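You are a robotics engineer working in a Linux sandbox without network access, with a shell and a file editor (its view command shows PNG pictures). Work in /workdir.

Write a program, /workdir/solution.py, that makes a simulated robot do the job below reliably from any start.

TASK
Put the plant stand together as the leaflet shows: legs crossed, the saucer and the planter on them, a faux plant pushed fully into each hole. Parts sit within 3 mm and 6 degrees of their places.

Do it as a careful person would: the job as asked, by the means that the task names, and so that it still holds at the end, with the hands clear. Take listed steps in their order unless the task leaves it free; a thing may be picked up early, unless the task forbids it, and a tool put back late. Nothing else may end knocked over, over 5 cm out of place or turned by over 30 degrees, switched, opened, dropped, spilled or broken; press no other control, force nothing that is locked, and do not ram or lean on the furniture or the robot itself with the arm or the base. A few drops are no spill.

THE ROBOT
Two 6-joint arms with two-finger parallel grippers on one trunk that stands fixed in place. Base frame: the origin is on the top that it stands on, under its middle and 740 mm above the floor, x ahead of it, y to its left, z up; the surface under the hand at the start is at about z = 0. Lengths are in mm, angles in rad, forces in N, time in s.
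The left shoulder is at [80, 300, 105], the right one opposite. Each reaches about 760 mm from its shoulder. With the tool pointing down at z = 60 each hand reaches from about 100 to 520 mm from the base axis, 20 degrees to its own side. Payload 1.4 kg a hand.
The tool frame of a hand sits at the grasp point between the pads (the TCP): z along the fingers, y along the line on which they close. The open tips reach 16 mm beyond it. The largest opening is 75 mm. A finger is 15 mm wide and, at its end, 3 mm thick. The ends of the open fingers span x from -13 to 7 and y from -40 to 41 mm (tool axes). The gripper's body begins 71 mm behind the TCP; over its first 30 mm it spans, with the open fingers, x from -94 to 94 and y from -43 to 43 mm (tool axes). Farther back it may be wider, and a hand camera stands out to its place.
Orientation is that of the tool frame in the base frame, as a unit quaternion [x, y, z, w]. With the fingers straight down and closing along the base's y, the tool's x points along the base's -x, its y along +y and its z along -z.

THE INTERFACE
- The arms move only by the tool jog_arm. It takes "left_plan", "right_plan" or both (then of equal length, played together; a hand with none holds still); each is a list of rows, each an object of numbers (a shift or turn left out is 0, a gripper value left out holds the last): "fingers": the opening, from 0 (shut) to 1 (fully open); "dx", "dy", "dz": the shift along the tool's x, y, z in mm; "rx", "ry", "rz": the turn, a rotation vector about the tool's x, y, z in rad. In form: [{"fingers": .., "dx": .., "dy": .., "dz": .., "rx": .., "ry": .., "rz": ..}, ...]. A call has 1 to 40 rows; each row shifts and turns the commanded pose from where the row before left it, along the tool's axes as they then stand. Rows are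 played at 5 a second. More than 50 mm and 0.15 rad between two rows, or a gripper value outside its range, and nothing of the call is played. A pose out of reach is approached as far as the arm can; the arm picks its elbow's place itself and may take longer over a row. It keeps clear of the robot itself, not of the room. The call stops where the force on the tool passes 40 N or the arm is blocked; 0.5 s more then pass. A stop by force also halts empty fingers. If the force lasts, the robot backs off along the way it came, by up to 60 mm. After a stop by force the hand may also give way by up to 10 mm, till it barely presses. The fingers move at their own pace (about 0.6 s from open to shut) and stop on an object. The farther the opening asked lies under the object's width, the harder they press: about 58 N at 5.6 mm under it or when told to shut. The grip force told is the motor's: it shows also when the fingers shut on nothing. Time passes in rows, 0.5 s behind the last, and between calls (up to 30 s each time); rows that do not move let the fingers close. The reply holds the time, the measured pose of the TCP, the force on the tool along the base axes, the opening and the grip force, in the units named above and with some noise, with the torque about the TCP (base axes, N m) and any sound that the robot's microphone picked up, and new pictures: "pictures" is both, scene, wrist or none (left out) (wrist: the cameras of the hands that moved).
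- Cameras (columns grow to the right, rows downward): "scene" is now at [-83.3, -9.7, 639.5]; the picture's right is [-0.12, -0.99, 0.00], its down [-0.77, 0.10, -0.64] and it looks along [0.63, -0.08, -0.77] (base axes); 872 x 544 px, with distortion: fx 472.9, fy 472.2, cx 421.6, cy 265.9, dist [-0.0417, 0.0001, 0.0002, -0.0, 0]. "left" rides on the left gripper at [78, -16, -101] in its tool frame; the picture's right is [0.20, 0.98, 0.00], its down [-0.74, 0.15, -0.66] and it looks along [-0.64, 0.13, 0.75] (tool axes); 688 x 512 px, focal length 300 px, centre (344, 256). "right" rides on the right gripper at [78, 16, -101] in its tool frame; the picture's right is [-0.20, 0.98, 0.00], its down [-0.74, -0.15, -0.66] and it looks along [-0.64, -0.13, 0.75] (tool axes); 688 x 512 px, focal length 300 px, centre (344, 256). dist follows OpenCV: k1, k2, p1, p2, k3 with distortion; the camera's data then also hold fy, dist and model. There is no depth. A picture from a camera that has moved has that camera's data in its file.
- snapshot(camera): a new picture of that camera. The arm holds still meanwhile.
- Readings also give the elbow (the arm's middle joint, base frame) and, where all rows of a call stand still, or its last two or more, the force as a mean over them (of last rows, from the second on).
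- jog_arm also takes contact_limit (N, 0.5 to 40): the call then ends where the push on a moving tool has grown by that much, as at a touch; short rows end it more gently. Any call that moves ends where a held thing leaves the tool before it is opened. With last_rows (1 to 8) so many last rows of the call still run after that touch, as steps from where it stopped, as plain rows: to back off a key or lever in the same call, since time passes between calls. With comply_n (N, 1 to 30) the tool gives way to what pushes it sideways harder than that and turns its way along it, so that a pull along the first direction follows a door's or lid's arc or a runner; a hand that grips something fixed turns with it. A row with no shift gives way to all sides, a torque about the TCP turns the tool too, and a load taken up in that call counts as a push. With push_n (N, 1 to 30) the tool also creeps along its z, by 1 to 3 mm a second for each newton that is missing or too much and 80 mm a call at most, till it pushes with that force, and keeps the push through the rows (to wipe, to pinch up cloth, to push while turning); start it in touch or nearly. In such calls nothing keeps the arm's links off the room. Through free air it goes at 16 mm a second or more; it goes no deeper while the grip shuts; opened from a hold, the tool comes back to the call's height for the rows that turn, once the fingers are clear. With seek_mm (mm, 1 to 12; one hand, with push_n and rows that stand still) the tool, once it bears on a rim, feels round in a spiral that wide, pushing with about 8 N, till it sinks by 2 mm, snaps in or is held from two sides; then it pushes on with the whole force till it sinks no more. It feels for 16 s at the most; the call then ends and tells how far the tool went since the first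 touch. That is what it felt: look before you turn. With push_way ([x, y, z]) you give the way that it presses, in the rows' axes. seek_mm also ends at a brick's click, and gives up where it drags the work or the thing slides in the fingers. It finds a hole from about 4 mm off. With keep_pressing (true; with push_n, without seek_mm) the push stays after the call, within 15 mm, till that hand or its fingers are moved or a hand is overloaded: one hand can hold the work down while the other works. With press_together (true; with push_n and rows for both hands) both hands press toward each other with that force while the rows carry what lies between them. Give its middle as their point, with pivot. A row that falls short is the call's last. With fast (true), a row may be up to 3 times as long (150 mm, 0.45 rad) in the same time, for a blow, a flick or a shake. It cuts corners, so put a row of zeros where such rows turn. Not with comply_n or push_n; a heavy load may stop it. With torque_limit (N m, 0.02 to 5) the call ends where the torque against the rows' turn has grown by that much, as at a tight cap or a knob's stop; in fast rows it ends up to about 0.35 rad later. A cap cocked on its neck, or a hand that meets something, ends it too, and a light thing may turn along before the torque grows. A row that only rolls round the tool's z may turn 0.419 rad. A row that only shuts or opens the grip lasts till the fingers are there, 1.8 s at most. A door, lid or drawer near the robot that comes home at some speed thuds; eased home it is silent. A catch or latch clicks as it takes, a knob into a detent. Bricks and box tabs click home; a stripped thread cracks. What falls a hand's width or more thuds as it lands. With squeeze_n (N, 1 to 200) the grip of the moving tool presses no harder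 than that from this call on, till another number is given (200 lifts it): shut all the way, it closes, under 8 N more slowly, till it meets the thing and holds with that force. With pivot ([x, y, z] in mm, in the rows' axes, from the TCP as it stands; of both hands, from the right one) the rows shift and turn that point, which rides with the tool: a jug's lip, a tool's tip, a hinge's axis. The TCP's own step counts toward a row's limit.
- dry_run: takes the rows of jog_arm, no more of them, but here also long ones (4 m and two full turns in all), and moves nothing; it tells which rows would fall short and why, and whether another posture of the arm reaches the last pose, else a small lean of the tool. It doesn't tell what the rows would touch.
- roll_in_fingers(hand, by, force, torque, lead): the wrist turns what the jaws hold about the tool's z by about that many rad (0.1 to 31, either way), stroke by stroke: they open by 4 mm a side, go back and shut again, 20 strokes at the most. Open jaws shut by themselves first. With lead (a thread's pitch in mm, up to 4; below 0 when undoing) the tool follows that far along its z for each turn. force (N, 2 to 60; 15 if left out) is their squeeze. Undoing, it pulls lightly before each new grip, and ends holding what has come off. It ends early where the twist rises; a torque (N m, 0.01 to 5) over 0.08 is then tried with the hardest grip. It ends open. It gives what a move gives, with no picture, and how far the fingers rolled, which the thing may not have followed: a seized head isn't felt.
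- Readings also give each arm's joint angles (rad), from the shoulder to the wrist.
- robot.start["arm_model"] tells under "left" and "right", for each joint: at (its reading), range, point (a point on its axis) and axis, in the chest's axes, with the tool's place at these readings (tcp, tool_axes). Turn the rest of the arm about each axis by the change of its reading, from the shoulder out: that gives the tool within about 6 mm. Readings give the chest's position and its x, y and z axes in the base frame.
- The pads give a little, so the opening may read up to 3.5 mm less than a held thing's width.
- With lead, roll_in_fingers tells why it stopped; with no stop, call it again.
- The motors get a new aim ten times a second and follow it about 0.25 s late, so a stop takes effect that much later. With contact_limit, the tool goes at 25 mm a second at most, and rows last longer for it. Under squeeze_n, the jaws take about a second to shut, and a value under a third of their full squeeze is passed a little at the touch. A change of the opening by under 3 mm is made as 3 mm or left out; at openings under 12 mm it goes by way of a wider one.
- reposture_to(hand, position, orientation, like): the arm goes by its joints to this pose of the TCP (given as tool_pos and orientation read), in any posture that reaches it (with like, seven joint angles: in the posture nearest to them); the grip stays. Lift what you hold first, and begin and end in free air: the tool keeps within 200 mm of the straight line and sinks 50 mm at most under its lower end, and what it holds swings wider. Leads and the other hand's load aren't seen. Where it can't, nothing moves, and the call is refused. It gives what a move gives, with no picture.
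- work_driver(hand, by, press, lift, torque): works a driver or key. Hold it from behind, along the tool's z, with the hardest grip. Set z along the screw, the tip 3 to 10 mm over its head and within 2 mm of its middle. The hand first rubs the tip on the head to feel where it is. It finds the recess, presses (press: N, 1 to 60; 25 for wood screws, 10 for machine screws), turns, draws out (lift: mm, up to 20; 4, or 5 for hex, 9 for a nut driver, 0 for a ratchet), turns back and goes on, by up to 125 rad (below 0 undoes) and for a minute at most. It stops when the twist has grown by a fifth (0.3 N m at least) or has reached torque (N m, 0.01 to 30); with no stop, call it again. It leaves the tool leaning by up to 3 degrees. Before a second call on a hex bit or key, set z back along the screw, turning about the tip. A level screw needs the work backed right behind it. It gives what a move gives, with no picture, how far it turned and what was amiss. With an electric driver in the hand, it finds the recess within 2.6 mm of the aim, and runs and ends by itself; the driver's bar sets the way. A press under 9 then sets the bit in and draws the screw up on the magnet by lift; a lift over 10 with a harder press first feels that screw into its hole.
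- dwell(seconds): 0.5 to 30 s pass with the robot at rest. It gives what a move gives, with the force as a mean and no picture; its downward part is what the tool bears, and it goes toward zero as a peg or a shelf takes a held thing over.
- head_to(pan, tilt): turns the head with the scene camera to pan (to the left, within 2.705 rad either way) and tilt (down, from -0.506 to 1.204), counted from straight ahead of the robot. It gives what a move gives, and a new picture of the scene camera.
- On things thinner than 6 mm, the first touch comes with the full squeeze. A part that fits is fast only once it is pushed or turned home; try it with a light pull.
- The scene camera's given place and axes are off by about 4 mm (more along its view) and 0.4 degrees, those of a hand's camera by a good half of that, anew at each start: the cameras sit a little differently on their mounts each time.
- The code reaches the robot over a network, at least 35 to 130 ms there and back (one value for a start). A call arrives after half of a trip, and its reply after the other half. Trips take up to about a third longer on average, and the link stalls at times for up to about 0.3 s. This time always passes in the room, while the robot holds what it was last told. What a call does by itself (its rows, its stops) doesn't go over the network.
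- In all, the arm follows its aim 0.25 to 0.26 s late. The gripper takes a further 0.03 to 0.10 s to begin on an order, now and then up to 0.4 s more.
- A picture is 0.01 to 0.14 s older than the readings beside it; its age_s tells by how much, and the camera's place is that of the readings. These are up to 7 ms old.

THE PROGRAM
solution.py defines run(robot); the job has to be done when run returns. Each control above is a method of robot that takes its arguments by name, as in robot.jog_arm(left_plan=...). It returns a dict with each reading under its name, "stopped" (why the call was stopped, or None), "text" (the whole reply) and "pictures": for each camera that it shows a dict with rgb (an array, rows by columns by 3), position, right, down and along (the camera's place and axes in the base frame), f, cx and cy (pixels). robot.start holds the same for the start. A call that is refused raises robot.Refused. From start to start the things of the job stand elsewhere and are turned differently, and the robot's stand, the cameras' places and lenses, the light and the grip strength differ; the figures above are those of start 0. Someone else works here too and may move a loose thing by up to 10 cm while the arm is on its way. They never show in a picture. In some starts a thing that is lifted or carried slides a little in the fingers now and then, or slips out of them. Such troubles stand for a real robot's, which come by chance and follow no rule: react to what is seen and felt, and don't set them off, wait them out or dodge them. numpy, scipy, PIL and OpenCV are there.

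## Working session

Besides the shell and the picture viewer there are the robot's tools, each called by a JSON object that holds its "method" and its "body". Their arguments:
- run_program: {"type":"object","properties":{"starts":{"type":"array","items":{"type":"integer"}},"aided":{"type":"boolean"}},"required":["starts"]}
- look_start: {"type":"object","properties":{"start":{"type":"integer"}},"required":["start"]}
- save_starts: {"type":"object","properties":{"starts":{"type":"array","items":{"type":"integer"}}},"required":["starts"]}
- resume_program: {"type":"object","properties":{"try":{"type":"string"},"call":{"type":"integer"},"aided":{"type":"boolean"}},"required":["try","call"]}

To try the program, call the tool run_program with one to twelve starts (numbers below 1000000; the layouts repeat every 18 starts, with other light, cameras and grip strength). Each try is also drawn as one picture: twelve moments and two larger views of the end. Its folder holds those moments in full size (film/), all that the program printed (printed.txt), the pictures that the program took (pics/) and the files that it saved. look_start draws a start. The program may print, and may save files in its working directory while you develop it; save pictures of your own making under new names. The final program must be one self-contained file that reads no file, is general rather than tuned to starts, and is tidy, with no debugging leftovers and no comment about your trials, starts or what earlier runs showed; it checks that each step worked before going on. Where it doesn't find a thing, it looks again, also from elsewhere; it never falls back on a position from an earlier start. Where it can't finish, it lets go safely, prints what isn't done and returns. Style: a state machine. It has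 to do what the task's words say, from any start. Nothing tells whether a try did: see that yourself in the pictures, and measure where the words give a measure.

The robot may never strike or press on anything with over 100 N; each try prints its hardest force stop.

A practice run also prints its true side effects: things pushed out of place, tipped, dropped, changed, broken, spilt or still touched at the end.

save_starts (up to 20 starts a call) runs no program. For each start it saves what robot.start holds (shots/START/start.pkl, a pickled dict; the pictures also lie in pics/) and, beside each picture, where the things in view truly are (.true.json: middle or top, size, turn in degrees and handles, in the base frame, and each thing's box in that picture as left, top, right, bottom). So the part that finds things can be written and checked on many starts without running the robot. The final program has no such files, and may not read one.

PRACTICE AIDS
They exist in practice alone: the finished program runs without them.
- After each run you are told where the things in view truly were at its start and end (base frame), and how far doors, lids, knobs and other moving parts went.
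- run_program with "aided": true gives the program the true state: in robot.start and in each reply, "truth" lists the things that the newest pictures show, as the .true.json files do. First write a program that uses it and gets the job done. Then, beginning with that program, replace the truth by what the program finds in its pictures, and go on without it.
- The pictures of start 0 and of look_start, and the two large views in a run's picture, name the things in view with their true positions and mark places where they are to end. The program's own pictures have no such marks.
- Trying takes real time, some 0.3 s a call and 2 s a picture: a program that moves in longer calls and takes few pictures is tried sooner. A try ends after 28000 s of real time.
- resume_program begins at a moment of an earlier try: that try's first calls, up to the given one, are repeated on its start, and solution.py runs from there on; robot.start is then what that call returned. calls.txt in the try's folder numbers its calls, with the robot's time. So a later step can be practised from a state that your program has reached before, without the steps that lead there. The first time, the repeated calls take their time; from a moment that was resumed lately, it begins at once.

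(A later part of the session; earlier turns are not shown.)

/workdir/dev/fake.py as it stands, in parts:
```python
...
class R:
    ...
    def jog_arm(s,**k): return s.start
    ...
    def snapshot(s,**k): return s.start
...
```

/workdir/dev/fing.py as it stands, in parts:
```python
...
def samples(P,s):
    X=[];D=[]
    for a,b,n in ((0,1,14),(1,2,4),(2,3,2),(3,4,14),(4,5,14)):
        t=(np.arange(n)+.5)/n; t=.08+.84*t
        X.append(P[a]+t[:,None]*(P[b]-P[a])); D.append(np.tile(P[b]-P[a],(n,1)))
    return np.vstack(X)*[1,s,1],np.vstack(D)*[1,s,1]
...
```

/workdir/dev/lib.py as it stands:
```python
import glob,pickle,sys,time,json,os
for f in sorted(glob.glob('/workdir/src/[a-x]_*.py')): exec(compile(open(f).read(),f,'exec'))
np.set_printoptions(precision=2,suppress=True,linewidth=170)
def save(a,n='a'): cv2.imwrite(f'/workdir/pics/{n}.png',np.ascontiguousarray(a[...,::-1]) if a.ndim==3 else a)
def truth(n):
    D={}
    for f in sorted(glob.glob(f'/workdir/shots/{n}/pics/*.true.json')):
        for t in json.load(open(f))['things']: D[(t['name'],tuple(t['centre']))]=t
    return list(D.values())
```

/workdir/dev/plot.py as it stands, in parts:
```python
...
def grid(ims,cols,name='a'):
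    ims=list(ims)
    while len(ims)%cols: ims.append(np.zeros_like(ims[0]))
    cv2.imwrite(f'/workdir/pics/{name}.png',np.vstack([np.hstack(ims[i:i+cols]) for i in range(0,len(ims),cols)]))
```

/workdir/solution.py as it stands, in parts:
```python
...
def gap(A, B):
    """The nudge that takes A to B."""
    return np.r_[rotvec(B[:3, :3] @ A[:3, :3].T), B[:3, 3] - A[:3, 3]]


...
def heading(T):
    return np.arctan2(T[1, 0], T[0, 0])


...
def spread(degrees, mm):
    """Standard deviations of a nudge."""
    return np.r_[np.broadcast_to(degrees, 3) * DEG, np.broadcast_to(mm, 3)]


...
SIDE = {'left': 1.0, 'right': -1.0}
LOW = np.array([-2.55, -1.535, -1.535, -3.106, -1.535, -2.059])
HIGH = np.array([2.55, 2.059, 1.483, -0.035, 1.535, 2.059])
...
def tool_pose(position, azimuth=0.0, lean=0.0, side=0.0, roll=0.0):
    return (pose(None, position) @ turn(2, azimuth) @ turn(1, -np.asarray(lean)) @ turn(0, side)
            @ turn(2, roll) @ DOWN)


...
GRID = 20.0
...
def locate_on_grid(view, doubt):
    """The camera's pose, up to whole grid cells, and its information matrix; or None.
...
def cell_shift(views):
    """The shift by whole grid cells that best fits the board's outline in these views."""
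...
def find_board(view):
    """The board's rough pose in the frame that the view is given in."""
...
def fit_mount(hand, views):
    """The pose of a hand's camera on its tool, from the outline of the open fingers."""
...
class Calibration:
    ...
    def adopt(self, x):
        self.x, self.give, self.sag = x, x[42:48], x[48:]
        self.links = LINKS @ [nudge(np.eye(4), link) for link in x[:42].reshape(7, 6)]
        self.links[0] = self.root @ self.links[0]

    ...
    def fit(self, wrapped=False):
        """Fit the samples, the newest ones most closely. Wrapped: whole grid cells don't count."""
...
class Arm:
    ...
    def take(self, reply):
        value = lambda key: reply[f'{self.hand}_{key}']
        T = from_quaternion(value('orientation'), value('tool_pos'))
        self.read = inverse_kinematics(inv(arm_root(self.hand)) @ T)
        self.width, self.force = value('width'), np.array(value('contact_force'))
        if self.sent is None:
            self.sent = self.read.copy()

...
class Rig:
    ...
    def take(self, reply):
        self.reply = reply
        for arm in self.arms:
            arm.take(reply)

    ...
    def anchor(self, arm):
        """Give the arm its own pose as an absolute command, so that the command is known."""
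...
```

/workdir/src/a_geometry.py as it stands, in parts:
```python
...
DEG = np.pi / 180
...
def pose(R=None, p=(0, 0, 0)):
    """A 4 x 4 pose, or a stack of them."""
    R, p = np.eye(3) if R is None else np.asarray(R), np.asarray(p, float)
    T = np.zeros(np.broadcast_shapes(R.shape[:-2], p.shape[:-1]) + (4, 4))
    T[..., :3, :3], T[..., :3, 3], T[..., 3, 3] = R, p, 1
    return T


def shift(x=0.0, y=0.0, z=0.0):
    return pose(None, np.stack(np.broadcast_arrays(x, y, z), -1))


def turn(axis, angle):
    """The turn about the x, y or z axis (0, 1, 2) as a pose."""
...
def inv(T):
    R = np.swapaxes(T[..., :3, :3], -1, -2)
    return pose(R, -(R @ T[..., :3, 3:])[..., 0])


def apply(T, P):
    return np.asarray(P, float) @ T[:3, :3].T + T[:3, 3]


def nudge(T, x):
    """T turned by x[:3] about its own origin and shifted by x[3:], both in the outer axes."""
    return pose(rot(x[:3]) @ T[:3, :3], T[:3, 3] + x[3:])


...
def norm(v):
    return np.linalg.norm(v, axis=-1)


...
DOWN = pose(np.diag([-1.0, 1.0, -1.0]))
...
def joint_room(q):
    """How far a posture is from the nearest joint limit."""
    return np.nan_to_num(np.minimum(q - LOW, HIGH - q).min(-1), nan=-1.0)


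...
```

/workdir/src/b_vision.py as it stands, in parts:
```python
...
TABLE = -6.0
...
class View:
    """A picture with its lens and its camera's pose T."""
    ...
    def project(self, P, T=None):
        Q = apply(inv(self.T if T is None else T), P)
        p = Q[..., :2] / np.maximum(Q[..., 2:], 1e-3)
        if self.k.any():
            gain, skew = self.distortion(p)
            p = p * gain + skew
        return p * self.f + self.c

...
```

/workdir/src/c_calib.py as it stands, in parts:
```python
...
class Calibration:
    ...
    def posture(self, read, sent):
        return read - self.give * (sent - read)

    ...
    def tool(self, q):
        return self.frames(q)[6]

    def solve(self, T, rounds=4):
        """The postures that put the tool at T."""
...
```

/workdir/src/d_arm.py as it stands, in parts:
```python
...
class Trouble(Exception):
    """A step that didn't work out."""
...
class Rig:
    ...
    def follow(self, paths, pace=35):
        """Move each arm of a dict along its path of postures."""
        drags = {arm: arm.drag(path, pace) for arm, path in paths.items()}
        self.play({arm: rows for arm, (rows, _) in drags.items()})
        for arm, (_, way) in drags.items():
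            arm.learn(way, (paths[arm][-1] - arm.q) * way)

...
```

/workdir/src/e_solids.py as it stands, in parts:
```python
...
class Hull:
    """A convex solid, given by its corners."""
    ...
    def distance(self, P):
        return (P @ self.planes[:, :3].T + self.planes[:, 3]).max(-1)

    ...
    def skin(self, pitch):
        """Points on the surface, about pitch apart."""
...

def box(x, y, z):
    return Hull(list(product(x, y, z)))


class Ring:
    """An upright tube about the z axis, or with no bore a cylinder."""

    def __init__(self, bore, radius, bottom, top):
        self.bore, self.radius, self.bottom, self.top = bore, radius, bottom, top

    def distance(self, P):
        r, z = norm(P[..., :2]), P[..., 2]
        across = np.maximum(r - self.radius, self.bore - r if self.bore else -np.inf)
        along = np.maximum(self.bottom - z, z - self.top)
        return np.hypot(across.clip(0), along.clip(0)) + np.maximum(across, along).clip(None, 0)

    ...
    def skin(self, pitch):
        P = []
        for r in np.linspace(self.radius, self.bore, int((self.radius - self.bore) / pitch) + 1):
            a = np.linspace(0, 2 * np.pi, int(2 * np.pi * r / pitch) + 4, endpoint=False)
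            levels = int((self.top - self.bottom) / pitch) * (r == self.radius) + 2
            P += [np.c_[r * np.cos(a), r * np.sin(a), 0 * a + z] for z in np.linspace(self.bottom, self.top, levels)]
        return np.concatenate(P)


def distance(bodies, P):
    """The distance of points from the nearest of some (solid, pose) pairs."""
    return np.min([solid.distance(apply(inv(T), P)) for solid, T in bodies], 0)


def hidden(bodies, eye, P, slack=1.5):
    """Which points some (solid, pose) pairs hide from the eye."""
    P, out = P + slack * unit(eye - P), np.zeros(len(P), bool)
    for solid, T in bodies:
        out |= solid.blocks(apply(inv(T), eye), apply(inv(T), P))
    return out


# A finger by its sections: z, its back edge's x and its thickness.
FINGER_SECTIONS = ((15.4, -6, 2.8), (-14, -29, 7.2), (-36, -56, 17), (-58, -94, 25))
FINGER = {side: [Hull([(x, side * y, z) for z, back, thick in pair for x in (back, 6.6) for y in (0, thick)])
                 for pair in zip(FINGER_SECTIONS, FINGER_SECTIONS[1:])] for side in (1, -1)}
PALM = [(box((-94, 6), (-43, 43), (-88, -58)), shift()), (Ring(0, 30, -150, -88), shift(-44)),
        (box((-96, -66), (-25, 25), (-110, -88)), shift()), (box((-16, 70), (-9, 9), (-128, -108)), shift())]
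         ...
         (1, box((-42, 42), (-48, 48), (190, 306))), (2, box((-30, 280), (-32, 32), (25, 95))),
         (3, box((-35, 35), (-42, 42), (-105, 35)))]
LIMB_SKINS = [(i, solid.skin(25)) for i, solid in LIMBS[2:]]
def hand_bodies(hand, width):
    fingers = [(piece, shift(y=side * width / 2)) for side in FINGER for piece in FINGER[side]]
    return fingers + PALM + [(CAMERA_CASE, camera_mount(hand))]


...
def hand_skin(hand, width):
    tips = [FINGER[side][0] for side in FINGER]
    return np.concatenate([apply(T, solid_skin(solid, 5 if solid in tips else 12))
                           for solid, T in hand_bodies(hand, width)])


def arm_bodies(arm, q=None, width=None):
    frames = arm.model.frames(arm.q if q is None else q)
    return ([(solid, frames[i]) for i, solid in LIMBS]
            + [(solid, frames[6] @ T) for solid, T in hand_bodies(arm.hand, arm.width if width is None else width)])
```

View /workdir/pics/a.png

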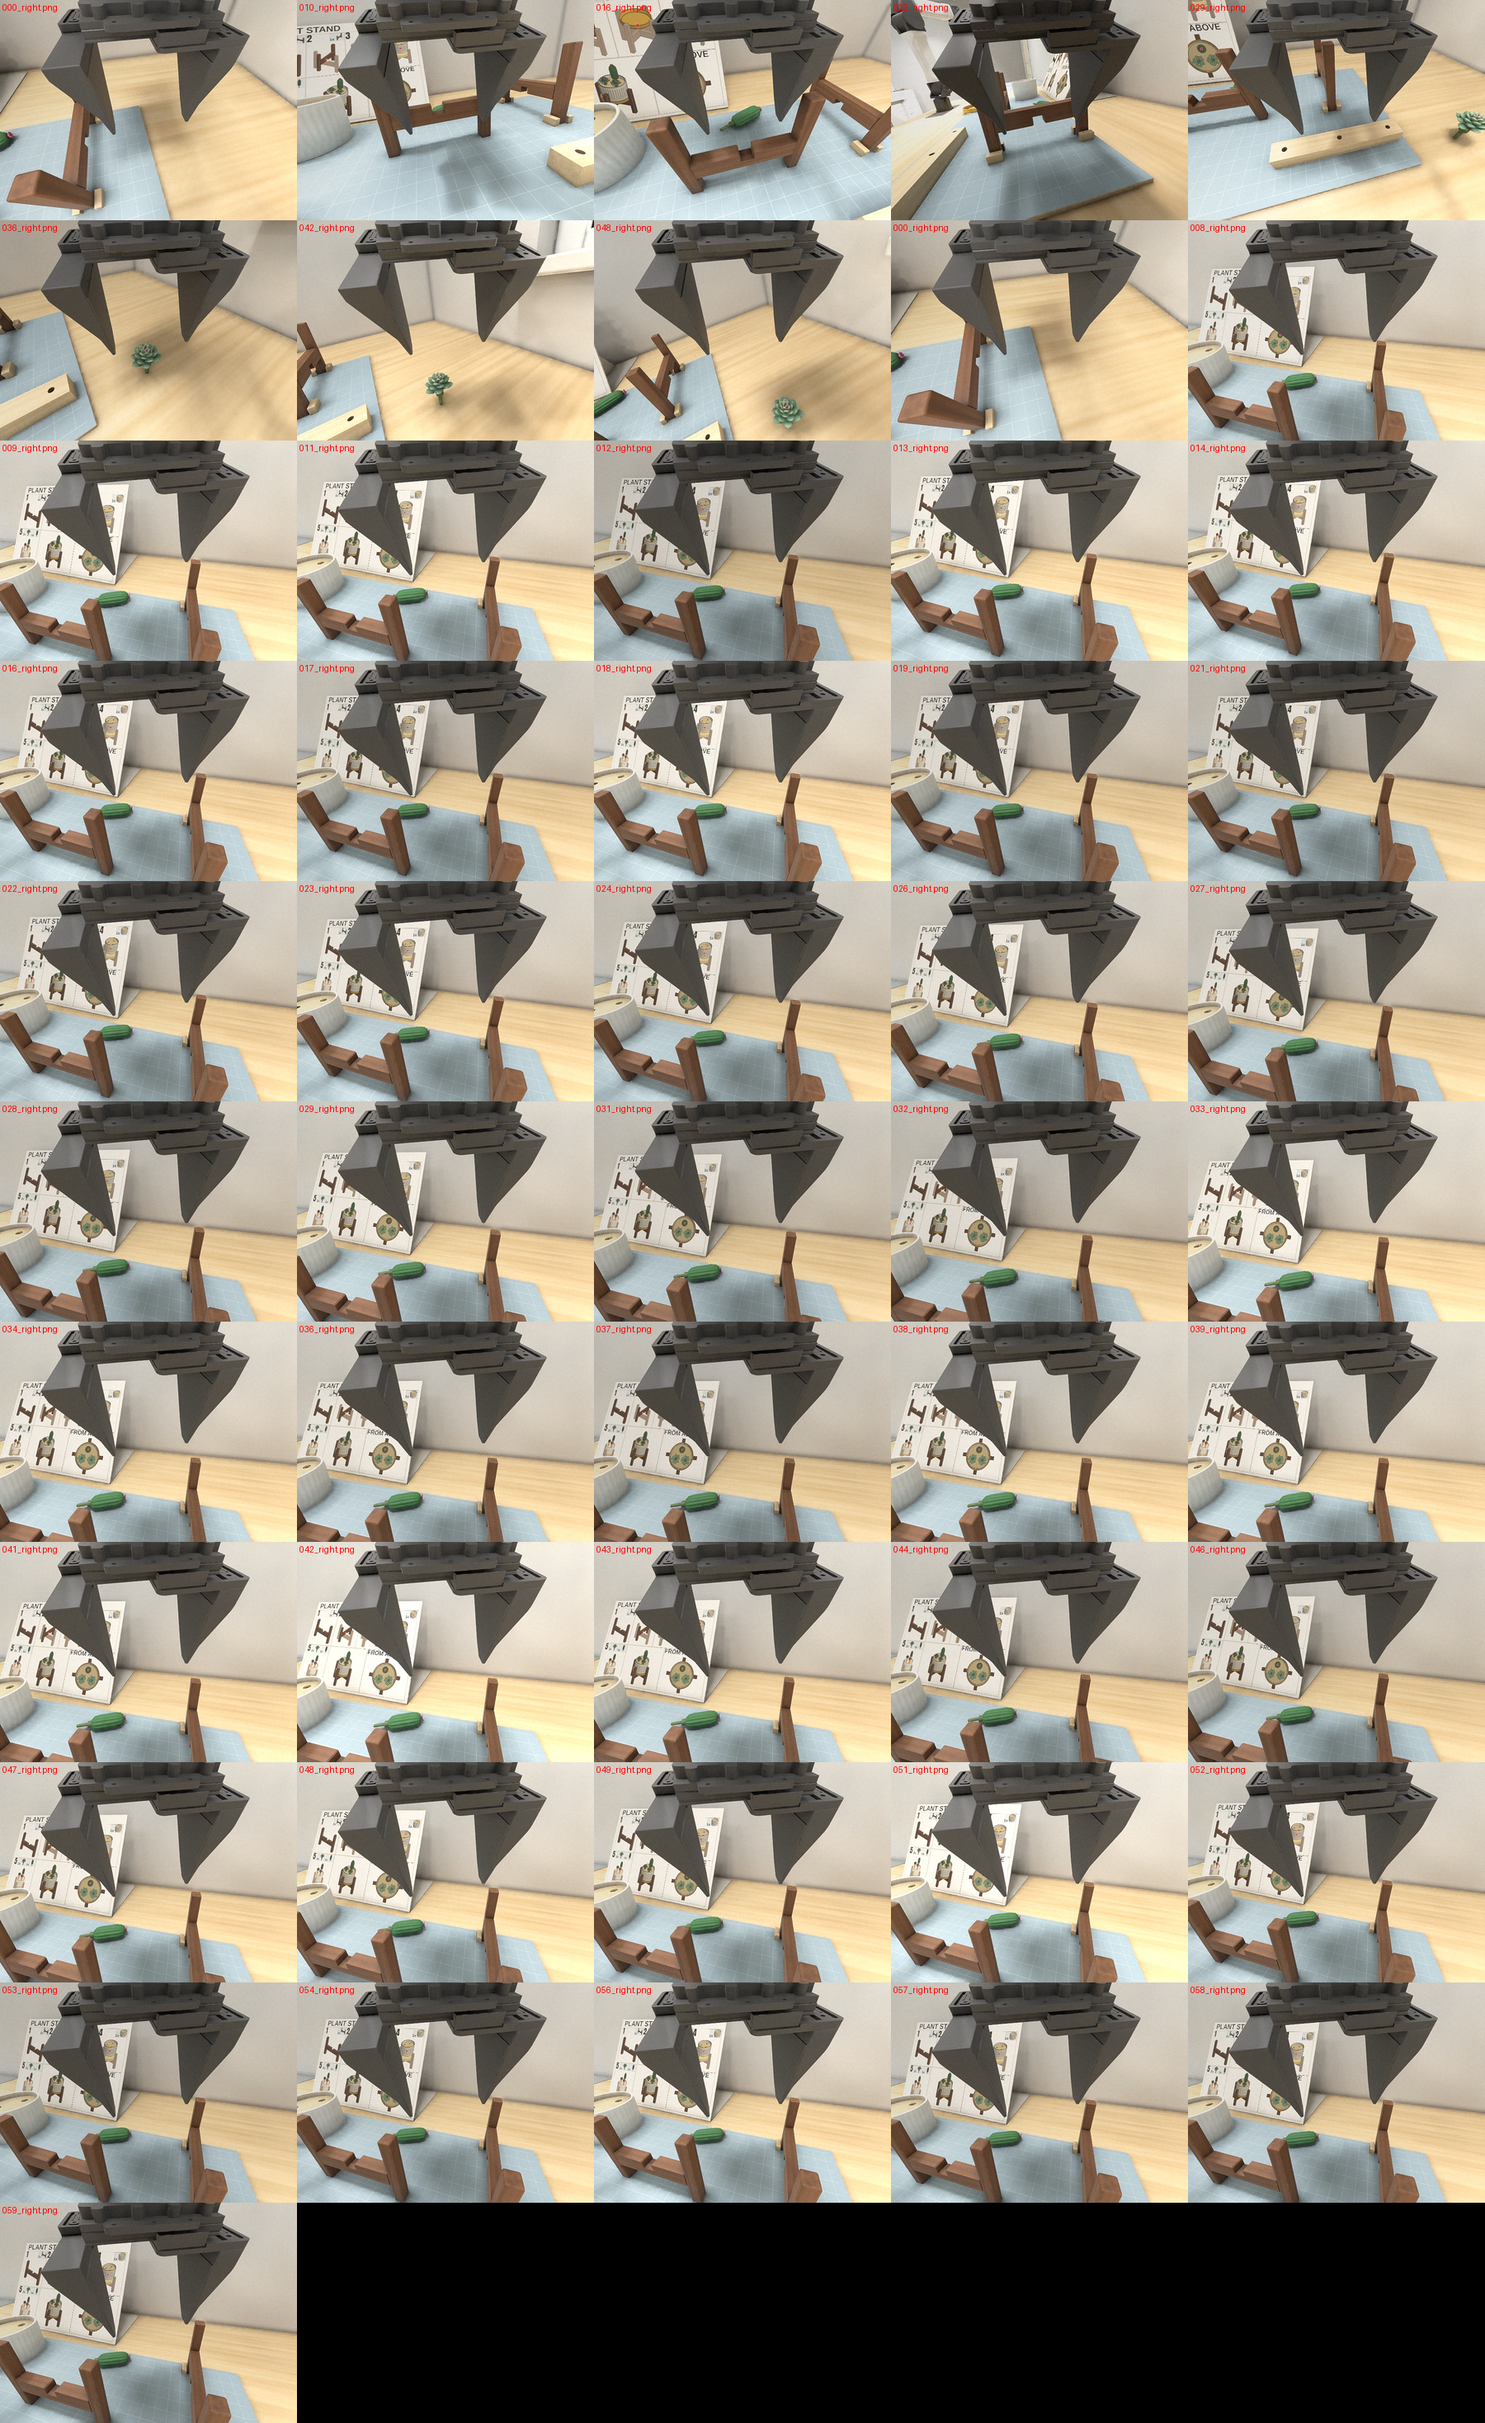

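```bash
cd /workdir/dev; rm -f ../pics/a.png; python -c "
from lib import *
ims=[]
for f,(x,y) in (('006_start11/pics/036',(338,318)),('006_start11/pics/042',(330,385)),('006_start11/pics/048',(445,440)),('009_start11/pics/039',(245,415))):
    im=cv2.imread(f'../runs/{f}_right.png')[::-1,::-1,::-1]
    ims.append(cv2.resize(im[y-55:y+55,x-55:x+55],(400,400),interpolation=cv2.INTER_CUBIC))
save(np.hstack(ims))
"
```

```text
(no output)
```

View /workdir/pics/a.png

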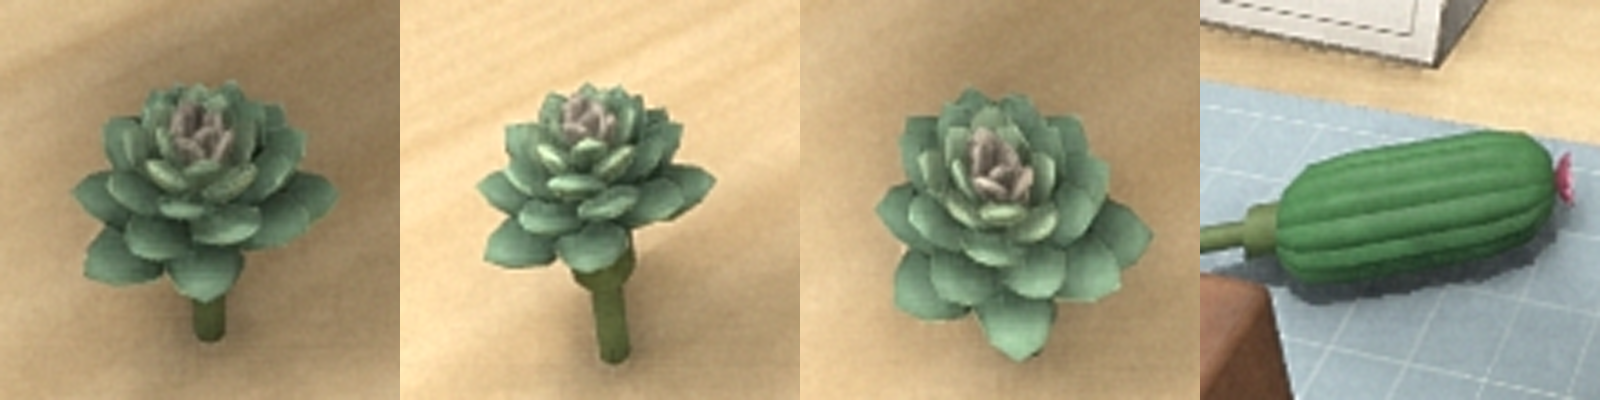

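```bash
cd /workdir/src; python - <<'EOF'
s=open('e_solids.py').read()
s=s.replace("""        self.bore, self.radius, self.bottom, self.top = bore, radius, bottom, top
""","""        self.bore, self.radius, self.bottom, self.top = bore, radius, bottom, top
        self.corners = circles([(radius, bottom), (radius, top)], 72)
""")
s=s.replace("""def box(x, y, z):
    return Hull(list(product(x, y, z)))
""","""def box(x, y, z):
    return Hull(list(product(x, y, z)))


def circles(profile, count):
    \"\"\"Points round the z axis for each (radius, z) of a profile.\"\"\"
    angles = np.linspace(0, 2 * np.pi, count, endpoint=False)
    return np.array([(r * np.cos(a), r * np.sin(a), z) for r, z in profile for a in angles])
""")
s=s.replace("""        P = []
        for r in np.linspace(self.radius, self.bore, int((self.radius - self.bore) / pitch) + 1):
            a = np.linspace(0, 2 * np.pi, int(2 * np.pi * r / pitch) + 4, endpoint=False)
            levels = int((self.top - self.bottom) / pitch) * (r == self.radius) + 2
            P += [np.c_[r * np.cos(a), r * np.sin(a), 0 * a + z] for z in np.linspace(self.bottom, self.top, levels)]
        return np.concatenate(P)
""","""        P = []
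        for r in np.linspace(self.radius, self.bore, int((self.radius - self.bore) / pitch) + 1):
            levels = np.linspace(self.bottom, self.top, int((self.top - self.bottom) / pitch) * (r == self.radius) + 2)
            P.append(circles([(r, z) for z in levels], int(2 * np.pi * r / pitch) + 4))
        return np.concatenate(P)
""")
s=s.replace("""def distance(bodies, P):
    \"\"\"The distance of points from the nearest of some (solid, pose) pairs.\"\"\"
    return np.min([solid.distance(apply(inv(T), P)) for solid, T in bodies], 0)
""","""def distance(bodies, P, reach=25.0):
    \"\"\"The distance of points from the nearest of some (solid, pose) pairs, as far as reach.\"\"\"
    flat = P.reshape(-1, 3)
    out, (x, y, z) = np.full(len(flat), reach), np.array(flat.T, np.float32, order='C')
    for solid, T in bodies:
        corners = apply(T, solid.corners)
        low, high = corners.min(0) - reach, corners.max(0) + reach
        near = np.flatnonzero((x > low[0]) & (x < high[0]) & (y > low[1]) & (y < high[1]) & (z < high[2]) & (z > low[2]))
        if len(near):
            out[near] = np.minimum(out[near], solid.distance(apply(inv(T), flat[near])))
    return out.reshape(P.shape[:-1])
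""")
s=s.replace("(box((-94, 6), (-43, 43), (-88, -58)), shift())","(box((-94, 6), (-43, 43), (-90, -68)), shift())")
s=s.replace("(-58, -94, 25))","(-58, -94, 25), (-70, -94, 25))")
s=s.replace("(3, box((-35, 35), (-42, 42), (-105, 35)))]","(3, box((-35, 35), (-42, 42), (-40, 35))), (3, box((-35, 82), (-32, 32), (-105, -40)))]")
open('e_solids.py','w').write(s)
s=open('a_geometry.py').read()
s=s.replace("""    return np.asarray(P, float) @ T[:3, :3].T + T[:3, 3]
""","""    \"\"\"Points moved by a pose, or by each of a stack of poses.\"\"\"
    origin = T[:3, 3] if T.ndim == 2 else T[..., None, :3, 3]
    return np.asarray(P, float) @ np.swapaxes(T[..., :3, :3], -1, -2) + origin
""")
open('a_geometry.py','w').write(s)
EOF
cat > f_things.py <<'EOF'
# ---------------------------------------------------------------- things

def pinches(point, closing, leans, depth=0.0):
    """Tool poses that close on a point along the y axis of closing, leaning about that axis."""
    return shift(*point) @ closing @ turn(1, -np.asarray(leans) * DEG) @ DOWN @ shift(z=-depth)


class Kind:
    """What is known of one kind of part, in its own frame, whose z axis is upright when in place.

    holds: (tool poses, width, opening, cost) for each way to hold it.
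    folds: how many turns about z leave it the same.
    """

    def __init__(self, name, solids, holds, folds, squeeze):
        self.name, self.solids, self.squeeze = name, solids, squeeze
        self.turns = turn(2, np.arange(folds) * 2 * np.pi / folds)
        self.grasps = np.concatenate([poses for poses, *_ in holds])
        self.widths, self.openings, self.costs = (
            np.concatenate([np.broadcast_to(hold[i], len(hold[0])) for hold in holds]) for i in (1, 2, 3))
        self.skin = np.concatenate([solid.skin(7) for solid in solids])

    def at(self, T):
        return [(solid, T) for solid in self.solids]


def leg_frame(name, neck):
    solids = [box((s * 61.5, s * 77.5), (-8, 8), (0, 125)) for s in (1, -1)]
    solids += [box((s * 8.3, s * 61.5), (-8, 8), (40, 65)) for s in (1, -1)] + [box((-8.3, 8.3), (-8, 8), neck)]
    leans = np.arange(-170, 181, 10)
    holds = [(pinches((69.5, 0, 108), turn(2, k * np.pi / 2), leans, 3), 16, 40, 0.3 * (k % 2)) for k in range(4)]
    return Kind(name, solids, holds, 2, 200)


def rim_holds(radius, tip, width, opening, angles):
    """Pinches on a rim, with the fingers' tips down at a given height."""
    return [(turn(2, a * DEG) @ pinches((radius, 0, tip + 6.5 * np.sin(abs(lean) * DEG)), turn(2, s * np.pi / 2), [lean], 15.4),
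             width, opening, abs(lean) / 100) for a in angles for s in (1, -1) for lean in range(-20, 51, 10)]


def plant(name, head, holds):
    return Kind(name, [Ring(0, 3, 0, 22), Ring(0, 5.5, 22, 32), Hull(circles(head, 16))], holds, 36, 20)


AROUND = np.arange(-170, 181, 10)
NOTCHED = leg_frame('notched leg frame', (40, 52.5))
CROSSING = leg_frame('crossing leg frame', (52.5, 65))
SAUCER = Kind('saucer', [Ring(0, 60, 0, 3), Ring(56.7, 60, 0, 16)], rim_holds(58.3, 5, 3.3, 22, [0]), 72, 200)
PLANTER = Kind('planter', [Ring(0, 55, 0, 69.5), Ring(50.5, 55, 69.5, 82)],
               rim_holds(52.7, 71, 4.5, 22, range(0, 120, 10)), 3, 200)
CACTUS = plant('cactus', [(7, 32), (12.5, 36), (14.5, 44), (14.5, 83), (12, 91), (6, 95)],
               [(pinches((0, 0, z), shift(), AROUND, 4), 29, 48, abs(AROUND) / 60) for z in (60, 78)])
SUCCULENT = plant('succulent', [(6, 31), (21, 36), (17, 46), (10, 54), (4, 57)],
                  [(pinches((0, 0, 39), shift(), AROUND, 4), 40, 62, abs(AROUND) / 60)])
HOLES = circles([(27.5, 69.5)], 3)


class Thing:
    """A part and where it is: in the world, or in the tool frame of the arm that holds it."""

    def __init__(self, kind, T, goal=None):
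        self.kind, self.T, self.goal = kind, T, goal
        self.done = False


def fixtures(base):
    """The table, the board with its blocks, the leaflet, the wall and the head's pole."""
    leaflet = Hull([(x, y, z) for y in (20, 500) for x, z in ((164, TABLE), (352, 270), (380, 270), (380, TABLE))])
    board = [box((-900, 900), (-1200, 1200), (-300, TABLE)), box((-150, 150), (-300, 300), (-100, 0)),
             box((-101, -75), (-301, -99), (-50, 25)), leaflet]
    board += [box((x - 12, x + 12), (-217, -183), (-50, 11)) for x in (-9.5, 129.5)]
    robot = [box((-500, 1200), (-900, -555), (-100, 900)), Ring(0, 30, -50, 700), Ring(0, 55, -50, 30)]
    return [(solid, shift()) for solid in board] + [(solid, base @ shift(10)) for solid in robot]
EOF
cd ../dev; python - <<'EOF'
from lib import *
print([(k.name,len(k.grasps),len(k.skin)) for k in (NOTCHED,SAUCER,PLANTER,CACTUS,SUCCULENT)])
for n in range(18):
    t=truth(n); m=[x for x in t if 'board' in x['name']][0]['centre']
    print(n,m[:2],[(x['name'].split()[-1][:4],x['centre'][0]-m[0],x['centre'][1]-m[1],x['centre'][2]-6,x['yaw'],x['tilt']) for x in t if x['name'].split()[-1] in('saucer','planter','cactus','succulent','leaflet')])
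EOF
```

```text
[('notched leg frame', 144, 740), ('saucer', 16, 776), ('planter', 192, 1092), ('cactus', 72, 230), ('succulent', 36, 148)]
0 [368.0, 3.0] [('sauc', -102.0, 261.0, 8.0, 158.0, 0), ('plan', 67.0, 287.0, 41.0, 170.0, 0), ('cact', 68.0, 8.0, 15.0, 13.0, 90), ('succ', -112.0, -359.0, 23.0, 55.0, 0), ('succ', -244.0, -203.0, 23.0, 85.0, 0), ('leaf', 270.0, 259.0, 127.0, -90.0, 0)]
1 [368.0, 103.0] [('sauc', -125.0, 219.0, 8.0, 142.0, 0), ('plan', 81.0, 256.0, 41.0, 60.0, 0), ('cact', 138.0, -135.0, 15.0, -53.0, 90), ('succ', -265.0, -191.0, 23.0, -120.0, 0), ('succ', -211.0, -299.0, 23.0, 52.0, 0), ('leaf', 279.0, 267.0, 127.0, -90.0, 0)]
2 [368.0, 103.0] [('sauc', -115.0, 243.0, 8.0, 144.0, 0), ('plan', 66.0, 269.0, 41.0, -95.0, 0), ('cact', 87.0, 37.0, 15.0, 173.0, 90), ('succ', -92.0, -384.0, 23.0, 11.0, 0), ('succ', -202.0, -236.0, 23.0, -34.0, 0), ('leaf', 270.0, 252.0, 127.0, -90.0, 0)]
3 [368.0, 103.0] [('sauc', -107.0, 234.0, 8.0, 4.0, 0), ('plan', 77.0, 295.0, 41.0, 51.0, 0), ('cact', 102.0, -159.0, 15.0, 130.0, 90), ('succ', -152.0, -332.0, 23.0, -108.0, 0), ('succ', -172.0, -228.0, 23.0, -53.0, 0), ('leaf', 270.0, 259.0, 127.0, -90.0, 0)]
4 [368.0, 103.0] [('sauc', -91.0, 246.0, 8.0, 62.0, 0), ('plan', 84.0, 198.0, 41.0, -134.0, 0), ('cact', -108.0, 128.0, 15.0, 125.0, 90), ('succ', -146.0, -180.0, 29.0, -109.0, 0), ('succ', -202.0, -273.0, 22.0, 143.0, 167), ('leaf', 281.0, 264.0, 127.0, -90.0, 0)]
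5 [368.0, 203.0] [('sauc', -121.0, 171.0, 8.0, -134.0, 0), ('plan', 74.0, 269.0, 41.0, 41.0, 0), ('cact', 112.0, 33.0, 15.0, -106.0, 90), ('succ', -235.0, -212.0, 22.0, -122.0, 167), ('succ', -250.0, -291.0, 23.0, 88.0, 0), ('leaf', 270.0, 259.0, 127.0, -90.0, 0)]
6 [368.0, 103.0] [('sauc', -79.0, 218.0, 8.0, 72.0, 0), ('plan', 89.0, 113.0, 41.0, 101.0, 0), ('cact', -11.0, -119.0, 15.0, 115.0, 90), ('succ', -223.0, -309.0, 23.0, 110.0, 0), ('succ', -203.0, -183.0, 23.0, 83.0, 0), ('leaf', 279.0, 188.0, 127.0, -89.0, 0)]
7 [368.0, -97.0] [('sauc', -90.0, 204.0, 8.0, 38.0, 0), ('plan', 80.0, 215.0, 41.0, -90.0, 0), ('cact', -49.0, -1.0, 15.0, 36.0, 90), ('succ', -143.0, -227.0, 29.0, 83.0, 0), ('leaf', 281.0, 275.0, 127.0, -91.0, 0)]
8 [318.0, 53.0] [('sauc', -80.0, 175.0, 8.0, -90.0, 0), ('plan', 80.0, 215.0, 41.0, -90.0, 0), ('cact', -98.0, 41.0, 15.0, 54.0, 90), ('succ', -170.0, -231.0, 21.0, 50.0, 124), ('succ', -97.0, -306.0, 23.0, 91.0, 0), ('leaf', 276.0, 232.0, 127.0, -90.0, 0)]
9 [368.0, -97.0] [('sauc', -102.0, 180.0, 8.0, 128.0, 0), ('plan', 55.0, 205.0, 41.0, 178.0, 0), ('cact', 117.0, 67.0, 15.0, -109.0, 90), ('succ', -218.0, -348.0, 23.0, 3.0, 0), ('succ', -184.0, -182.0, 23.0, -130.0, 0), ('leaf', 270.0, 259.0, 127.0, -90.0, 0)]
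10 [368.0, 103.0] [('sauc', -80.0, 175.0, 8.0, -90.0, 0), ('plan', 84.0, 275.0, 41.0, 36.0, 0), ('cact', 143.0, -48.0, 15.0, -24.0, 90), ('succ', -299.0, -196.0, 22.0, 105.0, 167), ('succ', -125.0, -246.0, 29.0, -53.0, 0), ('leaf', 270.0, 259.0, 127.0, -90.0, 0)]
11 [368.0, 3.0] [('sauc', -120.0, 173.0, 8.0, 81.0, 0), ('plan', 80.0, 215.0, 41.0, -90.0, 0), ('cact', 104.0, -17.0, 15.0, 23.0, 90), ('succ', -245.0, -177.0, 23.0, 106.0, 0), ('succ', -125.0, -384.0, 23.0, 49.0, 0), ('leaf', 276.0, 206.0, 127.0, -92.0, 0)]
12 [368.0, 103.0] [('sauc', -109.0, 188.0, 8.0, 15.0, 0), ('plan', 80.0, 232.0, 41.0, 113.0, 0), ('cact', 36.0, -138.0, 15.0, -121.0, 90), ('succ', -97.0, -370.0, 23.0, 58.0, 0), ('succ', -249.0, -209.0, 23.0, 144.0, 0), ('leaf', 282.0, 253.0, 127.0, -90.0, 0)]
13 [368.0, 103.0] [('sauc', -79.0, 251.0, 8.0, 75.0, 0), ('plan', 65.0, 228.0, 41.0, 89.0, 0), ('cact', -61.0, 5.0, 15.0, -16.0, 90), ('succ', -224.0, -262.0, 23.0, -74.0, 0), ('succ', -258.0, -176.0, 23.0, -101.0, 0), ('leaf', 274.0, 245.0, 127.0, -91.0, 0)]
14 [368.0, 103.0] [('sauc', -97.0, 186.0, 8.0, -109.0, 0), ('plan', 80.0, 256.0, 41.0, -118.0, 0), ('cact', 49.0, -88.0, 15.0, 120.0, 90), ('succ', -113.0, -388.0, 23.0, 53.0, 0), ('succ', -190.0, -270.0, 23.0, -23.0, 0), ('leaf', 278.0, 299.0, 127.0, -91.0, 0)]
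15 [368.0, 53.0] [('sauc', -124.0, 185.0, 8.0, -96.0, 0), ('plan', 71.0, 252.0, 41.0, 135.0, 0), ('cact', 95.0, -16.0, 15.0, 125.0, 90), ('succ', -214.0, -209.0, 23.0, -64.0, 0), ('succ', -141.0, -306.0, 23.0, -180.0, 0), ('leaf', 273.0, 227.0, 127.0, -91.0, 0)]
16 [368.0, 103.0] [('sauc', -88.0, 229.0, 8.0, -119.0, 0), ('plan', 78.0, 288.0, 41.0, -105.0, 0), ('cact', -84.0, -25.0, 15.0, 48.0, 90), ('succ', -160.0, -187.0, 23.0, -144.0, 0), ('succ', -137.0, -284.0, 29.0, 25.0, 0), ('leaf', 268.0, 246.0, 127.0, -90.0, 0)]
17 [368.0, 103.0] [('sauc', -60.0, 215.0, 8.0, -175.0, 0), ('plan', 80.0, 215.0, 41.0, -90.0, 0), ('cact', 61.0, 7.0, 15.0, 146.0, 90), ('succ', -233.0, -210.0, 23.0, -140.0, 0), ('succ', -189.0, -319.0, 23.0, -75.0, 0), ('leaf', 273.0, 221.0, 127.0, -93.0, 0)]
```

```bash
cd /workdir/src; cat > g_paths.py <<'EOF'
# ---------------------------------------------------------------- paths

EFFORT = np.array([450.0, 400, 350, 200, 150, 90])
MARGIN = 14.0


def line(A, B, pitch=8.0):
    """Poses along the straight way from A to B."""
    x = gap(A, B)
    count = int(max(norm(x[3:]), 150 * norm(x[:3])) / pitch) + 1
    return np.array([nudge(A, x * (k + 1) / count) for k in range(count)])


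class Mover(Rig):
    """Moves the arms clear of everything that is known."""

    def __init__(self, robot, base, reply):
        super().__init__(robot, base, reply)
        self.fixtures, self.things = fixtures(base), []
        self.random = np.random.default_rng(0)

    def other(self, arm):
        return self.arms[arm is self.arms[0]]

    def holder(self, thing):
        return next((arm for arm in self.arms if arm.held is thing), None)

    def where(self, thing):
        arm = self.holder(thing)
        return arm.T @ thing.T if arm else thing.T

    def obstacles(self, arm, ignore=()):
        """All that an arm must keep clear of."""
        bodies = self.fixtures + [(LIMBS[0][1], arm.model.root)]
        for thing in self.things:
            if thing is not arm.held and thing not in ignore and thing.T is not None:
                bodies = bodies + thing.kind.at(self.where(thing))
        return bodies + ([] if self.other(arm) in ignore else arm_bodies(self.other(arm)))

    def clearance(self, arm, Q, bodies, width=None, load=None):
        """How near the arm, with the points of a load on its tool, comes to anything in each posture."""
        frames = arm.model.frames(Q)
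        skin = hand_skin(arm.hand, arm.width if width is None else width)
        hand = apply(frames[6], skin if load is None else np.r_[skin, load])
        limbs = np.concatenate([apply(frames[i], P) for i, P in LIMB_SKINS], 1)
        upper_arm = [(solid, shift()) for i, solid in LIMBS if i == 1]
        return np.min([distance(bodies, hand).min(1), distance(bodies, limbs).min(1),
                       distance(upper_arm, apply(inv(frames[1]) @ frames[6], skin[::3]), 45.0).min(1) - 20], 0)

    def room(self, arm, Q, bodies):
        """The clearance of the arm as it is now, with what it holds."""
        load = apply(arm.held.T, arm.held.kind.skin) if arm.held else None
        return self.clearance(arm, Q, bodies, load=load)

    def detours(self, arm, goal, count):
        """Random postures above and beside the direct way to a goal."""
        normal = lambda size: self.random.normal(0, size, count)
        share = self.random.uniform(-0.3, 1.3, (count, 1)).clip(0, 1)
        T = arm.model.tool(arm.q + share * (goal - arm.q))
        loose = arm.held is None or arm.held.kind not in (PLANTER, SAUCER)
        offset = shift(normal(70), normal(70), abs(normal(110)))
        Q = arm.model.solve(offset @ pose(None, T[:, :3, 3]) @ turn(2, normal(0.4)) @ pose(T[:, :3, :3])
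                            @ turn(1, normal(0.5 if loose else 0.1)))
        return Q[joint_room(Q) > 0.03]

    def route(self, arm, goal):
        """Postures that lead to a goal posture: a lazily checked roadmap."""
        bodies = self.obstacles(arm)
        ends = self.room(arm, np.array([arm.q, goal]), bodies)
        for count in (0, 150, 600, 2000):
            via = self.detours(arm, goal, count) if count else np.zeros((0, 6))
            via = via[self.room(arm, via, bodies) > MARGIN][:count // 10] if len(via) else via
            nodes = np.r_[[arm.q, goal], via]
            lengths, checked = norm((nodes[:, None] - nodes) * EFFORT) + 40, set()
            for _ in range(250):
                way, previous = [1], dijkstra(lengths, indices=0, return_predecessors=True)[1]
                while way[0] > 0:
                    way.insert(0, previous[way[0]])
                if way[0] < 0:
                    break
                for i, j in zip(way, way[1:]):
                    if (i, j) not in checked:
                        Q = np.linspace(nodes[i], nodes[j], int(lengths[i, j] / 12))
                        needed = np.min([end - 1.5 + norm((Q - q) * EFFORT) / 8 for end, q in zip(ends, nodes)], 0)
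                        if (self.room(arm, Q, bodies) < np.minimum(needed, MARGIN)).any():
                            lengths[i, j] = lengths[j, i] = np.inf
                            break
                        checked.add((i, j))
                else:
                    return nodes[way[1:]]
        raise Trouble(f'no free way for the {arm.hand} arm')

    def travel(self, arm, goal):
        self.follow({arm: self.route(arm, goal)}, 25 if arm.held else 35)

    def glide(self, arm, goal, pace=12):
        """Move the tool straight to a pose."""
        Q = arm.model.solve(line(arm.T, goal))
        if np.isnan(Q).any():
            raise Trouble(f'the {arm.hand} arm cannot go straight there')
        self.follow({arm: Q.clip(LOW, HIGH)}, pace)

    def rest(self, arm):
        """Raise the arm and draw it back, out of the way."""
        goal = np.array([0.1 * SIDE[arm.hand], -0.45, -0.1, -0.25, 0, 0])
        if norm((arm.q - goal) * EFFORT) > 40:
            self.travel(arm, goal)

    def viewpoint(self, arm, target, span=(170, 300), elevation=(30, 75), score=None, count=3000):
        """A posture from which the hand's camera has a free view of a point, or None."""
        uniform = lambda *limits: self.random.uniform(*limits, count)
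        around, high, far = uniform(-np.pi, np.pi), uniform(*elevation) * DEG, uniform(*span)
        camera = (shift(*target) @ turn(2, around) @ turn(1, high - np.pi / 2) @ shift(z=far) @ DOWN
                  @ turn(2, uniform(-np.pi, np.pi)) @ turn(0, -uniform(0.1, 0.4)) @ turn(1, uniform(-0.2, 0.2)))
        Q = arm.model.solve(camera @ inv(arm.model.mount), 3)
        cost = norm((Q - arm.q) * EFFORT) / 400 + far / 100 + (score(camera) if score else 0)
        order = [k for k in np.argsort(cost) if joint_room(Q[k]) > 0.08]
        bodies = self.obstacles(arm)
        for batch in np.array_split(order, len(order) // 40 + 1) if order else ():
            for k in batch[self.room(arm, Q[batch], bodies) > MARGIN + 4]:
                if not hidden(bodies, camera[k, :3, 3], np.array([target]), 35)[0]:
                    return Q[k]
        return None
EOF
cd ../dev; python - <<'EOF'
from lib import *
st=pickle.load(open('../shots/11/start.pkl','rb'))
m=Mover(None,shift(-368,-3,-6),st)
for a in m.arms:
    goal = np.array([0.1 * SIDE[a.hand], -0.45, -0.1, -0.25, 0, 0])
    print([F[:3,3] for F in a.model.frames(goal)][2:])
    t=time.time(); print(m.route(a,goal),time.time()-t)
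    t=time.time(); q=m.viewpoint(a,np.array([0,0,50.])); print(q,time.time()-t)
    v=View(a.hand,st['pictures'][a.hand]); print(v.project(np.array([[0,0,50.]]),a.model.tool(q)@a.model.mount), a.model.tool(q)[:3,3])
    t=time.time(); print(m.route(a,q),time.time()-t)
EOF
```

```text
[array([-402.47,  287.52,  336.66]), array([-225.72,  305.26,  515.74]), array([-173.13,  310.53,  463.94]), array([-173.13,  310.53,  463.94]), array([-85.6 , 319.31, 316.12])]
[[ 0.1  -0.45 -0.1  -0.25  0.    0.  ]] 0.02493143081665039
[-0.5   0.49 -0.23 -0.5  -0.37  0.13] 0.06308698654174805
[[291.23 158.7 ]] [18.43 45.45 90.42]
[[-0.5   0.49 -0.23 -0.5  -0.37  0.13]] 0.00653386116027832
[array([-402.47, -293.52,  336.66]), array([-225.72, -311.26,  515.74]), array([-173.13, -316.53,  463.94]), array([-173.13, -316.53,  463.94]), array([ -85.6 , -325.31,  316.12])]
[[-0.1  -0.45 -0.1  -0.25  0.    0.  ]] 0.007302761077880859
[ 0.37  0.67 -0.26 -0.27  0.73 -0.99] 0.06116747856140137
[[372.47 199.75]] [ -0.09 -34.42  91.24]
[[ 0.37  0.67 -0.26 -0.27  0.73 -0.99]] 0.006222724914550781
```

```bash
cd /workdir/src; cat > j_eyes.py <<'EOF'
# ---------------------------------------------------------------- looking

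# Spots on the board that each hand looks at to begin with.
SIGHTS = {'left': [(70, 230), (-90, 210), (0, 100), (0, 0), (90, 20), (-80, 40), (20, -110), (40, 170)],
          'right': [(60, -200), (-130, -290), (-150, -170), (-80, -60), (0, 0), (100, -60), (-20, -240), (-110, -220)]}


def place_board(picture):
    """The robot's base in the board's frame, from a picture of the scene camera."""
    view = View('scene', picture)
    given = view.T
    view.T = inv(find_board(view)) @ given
    found = locate_on_grid(view, spread([0.4, 0.4, 1.5], [10, 10, 4]))
    if found:
        view.T = found[0]
        view.T[:2, 3] += cell_shift([view])
    return view.T @ inv(given)


class Looker(Mover):
    """Takes pictures and tells from where."""

    def shoot(self, arms, scene=False):
        """Views from some hands, and from the head, posed as the robot's model has it."""
        plans = {f'{arm.hand}_plan': [{}] for arm in arms}
        pictures = {}
        if arms:
            self.take(self.robot.jog_arm(**plans, pictures='wrist'))
            pictures.update(self.reply['pictures'])
        if scene:
            pictures.update(self.robot.snapshot(camera='scene')['pictures'])
        views = [View(name, pictures[name]) for name in [arm.hand for arm in arms] + ['scene'] * scene]
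        for view, arm in zip(views, [*arms, None]):
            view.T = arm.T @ arm.model.mount if arm else self.base @ view.T
            view.robot = [body for other in self.arms for body in arm_bodies(other)
                          if other is not arm or body[0] is not CAMERA_CASE]
        return views

    def look(self, arms, scene=False):
        """Views posed by the board's grid. Each one also refines its arm's calibration."""
        views = self.shoot(arms, scene)
        for view, arm in zip(views, [*arms, None]):
            found = locate_on_grid(view, spread(1, 4) if arm else spread(0.6, 5))
            if found and arm:
                arm.model.samples.append((arm.read, arm.sent, *found))
                arm.model.fit()
                view.T = arm.T @ arm.model.mount
            elif found:
                view.T = found[0]
            view.located = bool(found)
        return views

    def calibrate(self, arm):
        """Look at the board from many postures, well above all things, and learn the arm from that."""
        model, shots = arm.model, []
        unknown = (box((-330, 200), (-500, 420), (-50, 150)), shift())
        self.fixtures.append(unknown)
        for spot in SIGHTS[arm.hand]:
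            unlike = lambda T: sum(1.5 * np.exp(-((T[:, :3, :3] - view.T[:3, :3])**2).sum((1, 2))) for view, *_ in shots)
            goal = self.viewpoint(arm, np.r_[spot, 0.0], (250, 400), (35, 80), unlike)
            if goal is not None:
                self.travel(arm, goal)
                shots.append((*self.shoot([arm]), arm.read, arm.sent))
        self.fixtures.pop()
        model.mount = fit_mount(arm.hand, [view for view, *_ in shots])
        camera = lambda read, sent: model.tool(model.posture(read, sent)) @ model.mount
        located = []
        for view, read, sent in shots:
            view.T = camera(read, sent)
            found = locate_on_grid(view, spread(5, 20))
            if found:
                model.samples.append((read, sent, *found))
                located.append(view)
        if len(located) < 4:
            raise Trouble(f'the {arm.hand} hand does not see the board')
        model.fit(wrapped=True)
        for view, (read, sent, T, _) in zip(located, model.samples):
            T[:2, 3] += GRID * np.round((camera(read, sent) - T)[:2, 3] / GRID)
            view.T = T
        cells = cell_shift(located)
        for view in located:
            view.T[:2, 3] += cells
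        model.adopt(model.x + np.r_[0, 0, 0, cells, np.zeros(49)])
        model.fit()
        for view, read, sent in shots:
            view.T = view.T if view in located else camera(read, sent)
            view.robot = [body for body in arm_bodies(arm, model.posture(read, sent)) if body[0] is not CAMERA_CASE]
            view.robot += arm_bodies(self.other(arm))
        return [view for view, *_ in shots]

    def rise(self):
        """Lift both hands from where they start, which may be close above a part."""
        paths = {}
        for arm in self.arms:
            x, y, z = arm.T[:3, 3]
            paths[arm] = arm.model.solve(np.array([tool_pose((x, y, z + up), heading(self.base), lean)
                                                   for up, lean in ((20, 0), (60, 0.25), (110, 0.45))]))
        self.follow(paths, 20)
        for arm in self.arms:
            self.anchor(arm)
EOF
cd ../dev; cat > s1.py <<'EOF'
import pickle,time
def pack(v): return dict(camera=v.camera,rgb=v.rgb,T=v.T,f=v.f,c=v.c,k=v.k,robot=[(SOLIDS.index(s),T) for s,T in v.robot])
SOLIDS=[s for _,s in LIMBS]+[s for s,_ in hand_bodies('left',10)]
def run(robot):
    base=place_board(robot.start['pictures']['scene']); print('base',gap(np.eye(4),base)/spread(1,1))
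    w=Looker(robot,base,robot.start); w.rise(); views=[]
    for a in w.arms: w.rest(a)
    for a in w.arms:
        views+=w.calibrate(a); w.rest(a)
        print(a.hand,len(a.model.samples),'rms',(a.model.fit()/spread(1,1)).std(0).round(2),'base',(a.model.x[:6]/spread(1,1)).round(1))
    views+=w.look([],True)
    pickle.dump(dict(views=[pack(v) for v in views],base=base,arms=[(a.model.x,a.model.mount,a.model.samples,a.sent,a.bias,a.band) for a in w.arms]),open('survey.pkl','wb'))
EOF
cat ../src/[a-x]_*.py s1.py > ../solution.py
```

```text
(no output)
```

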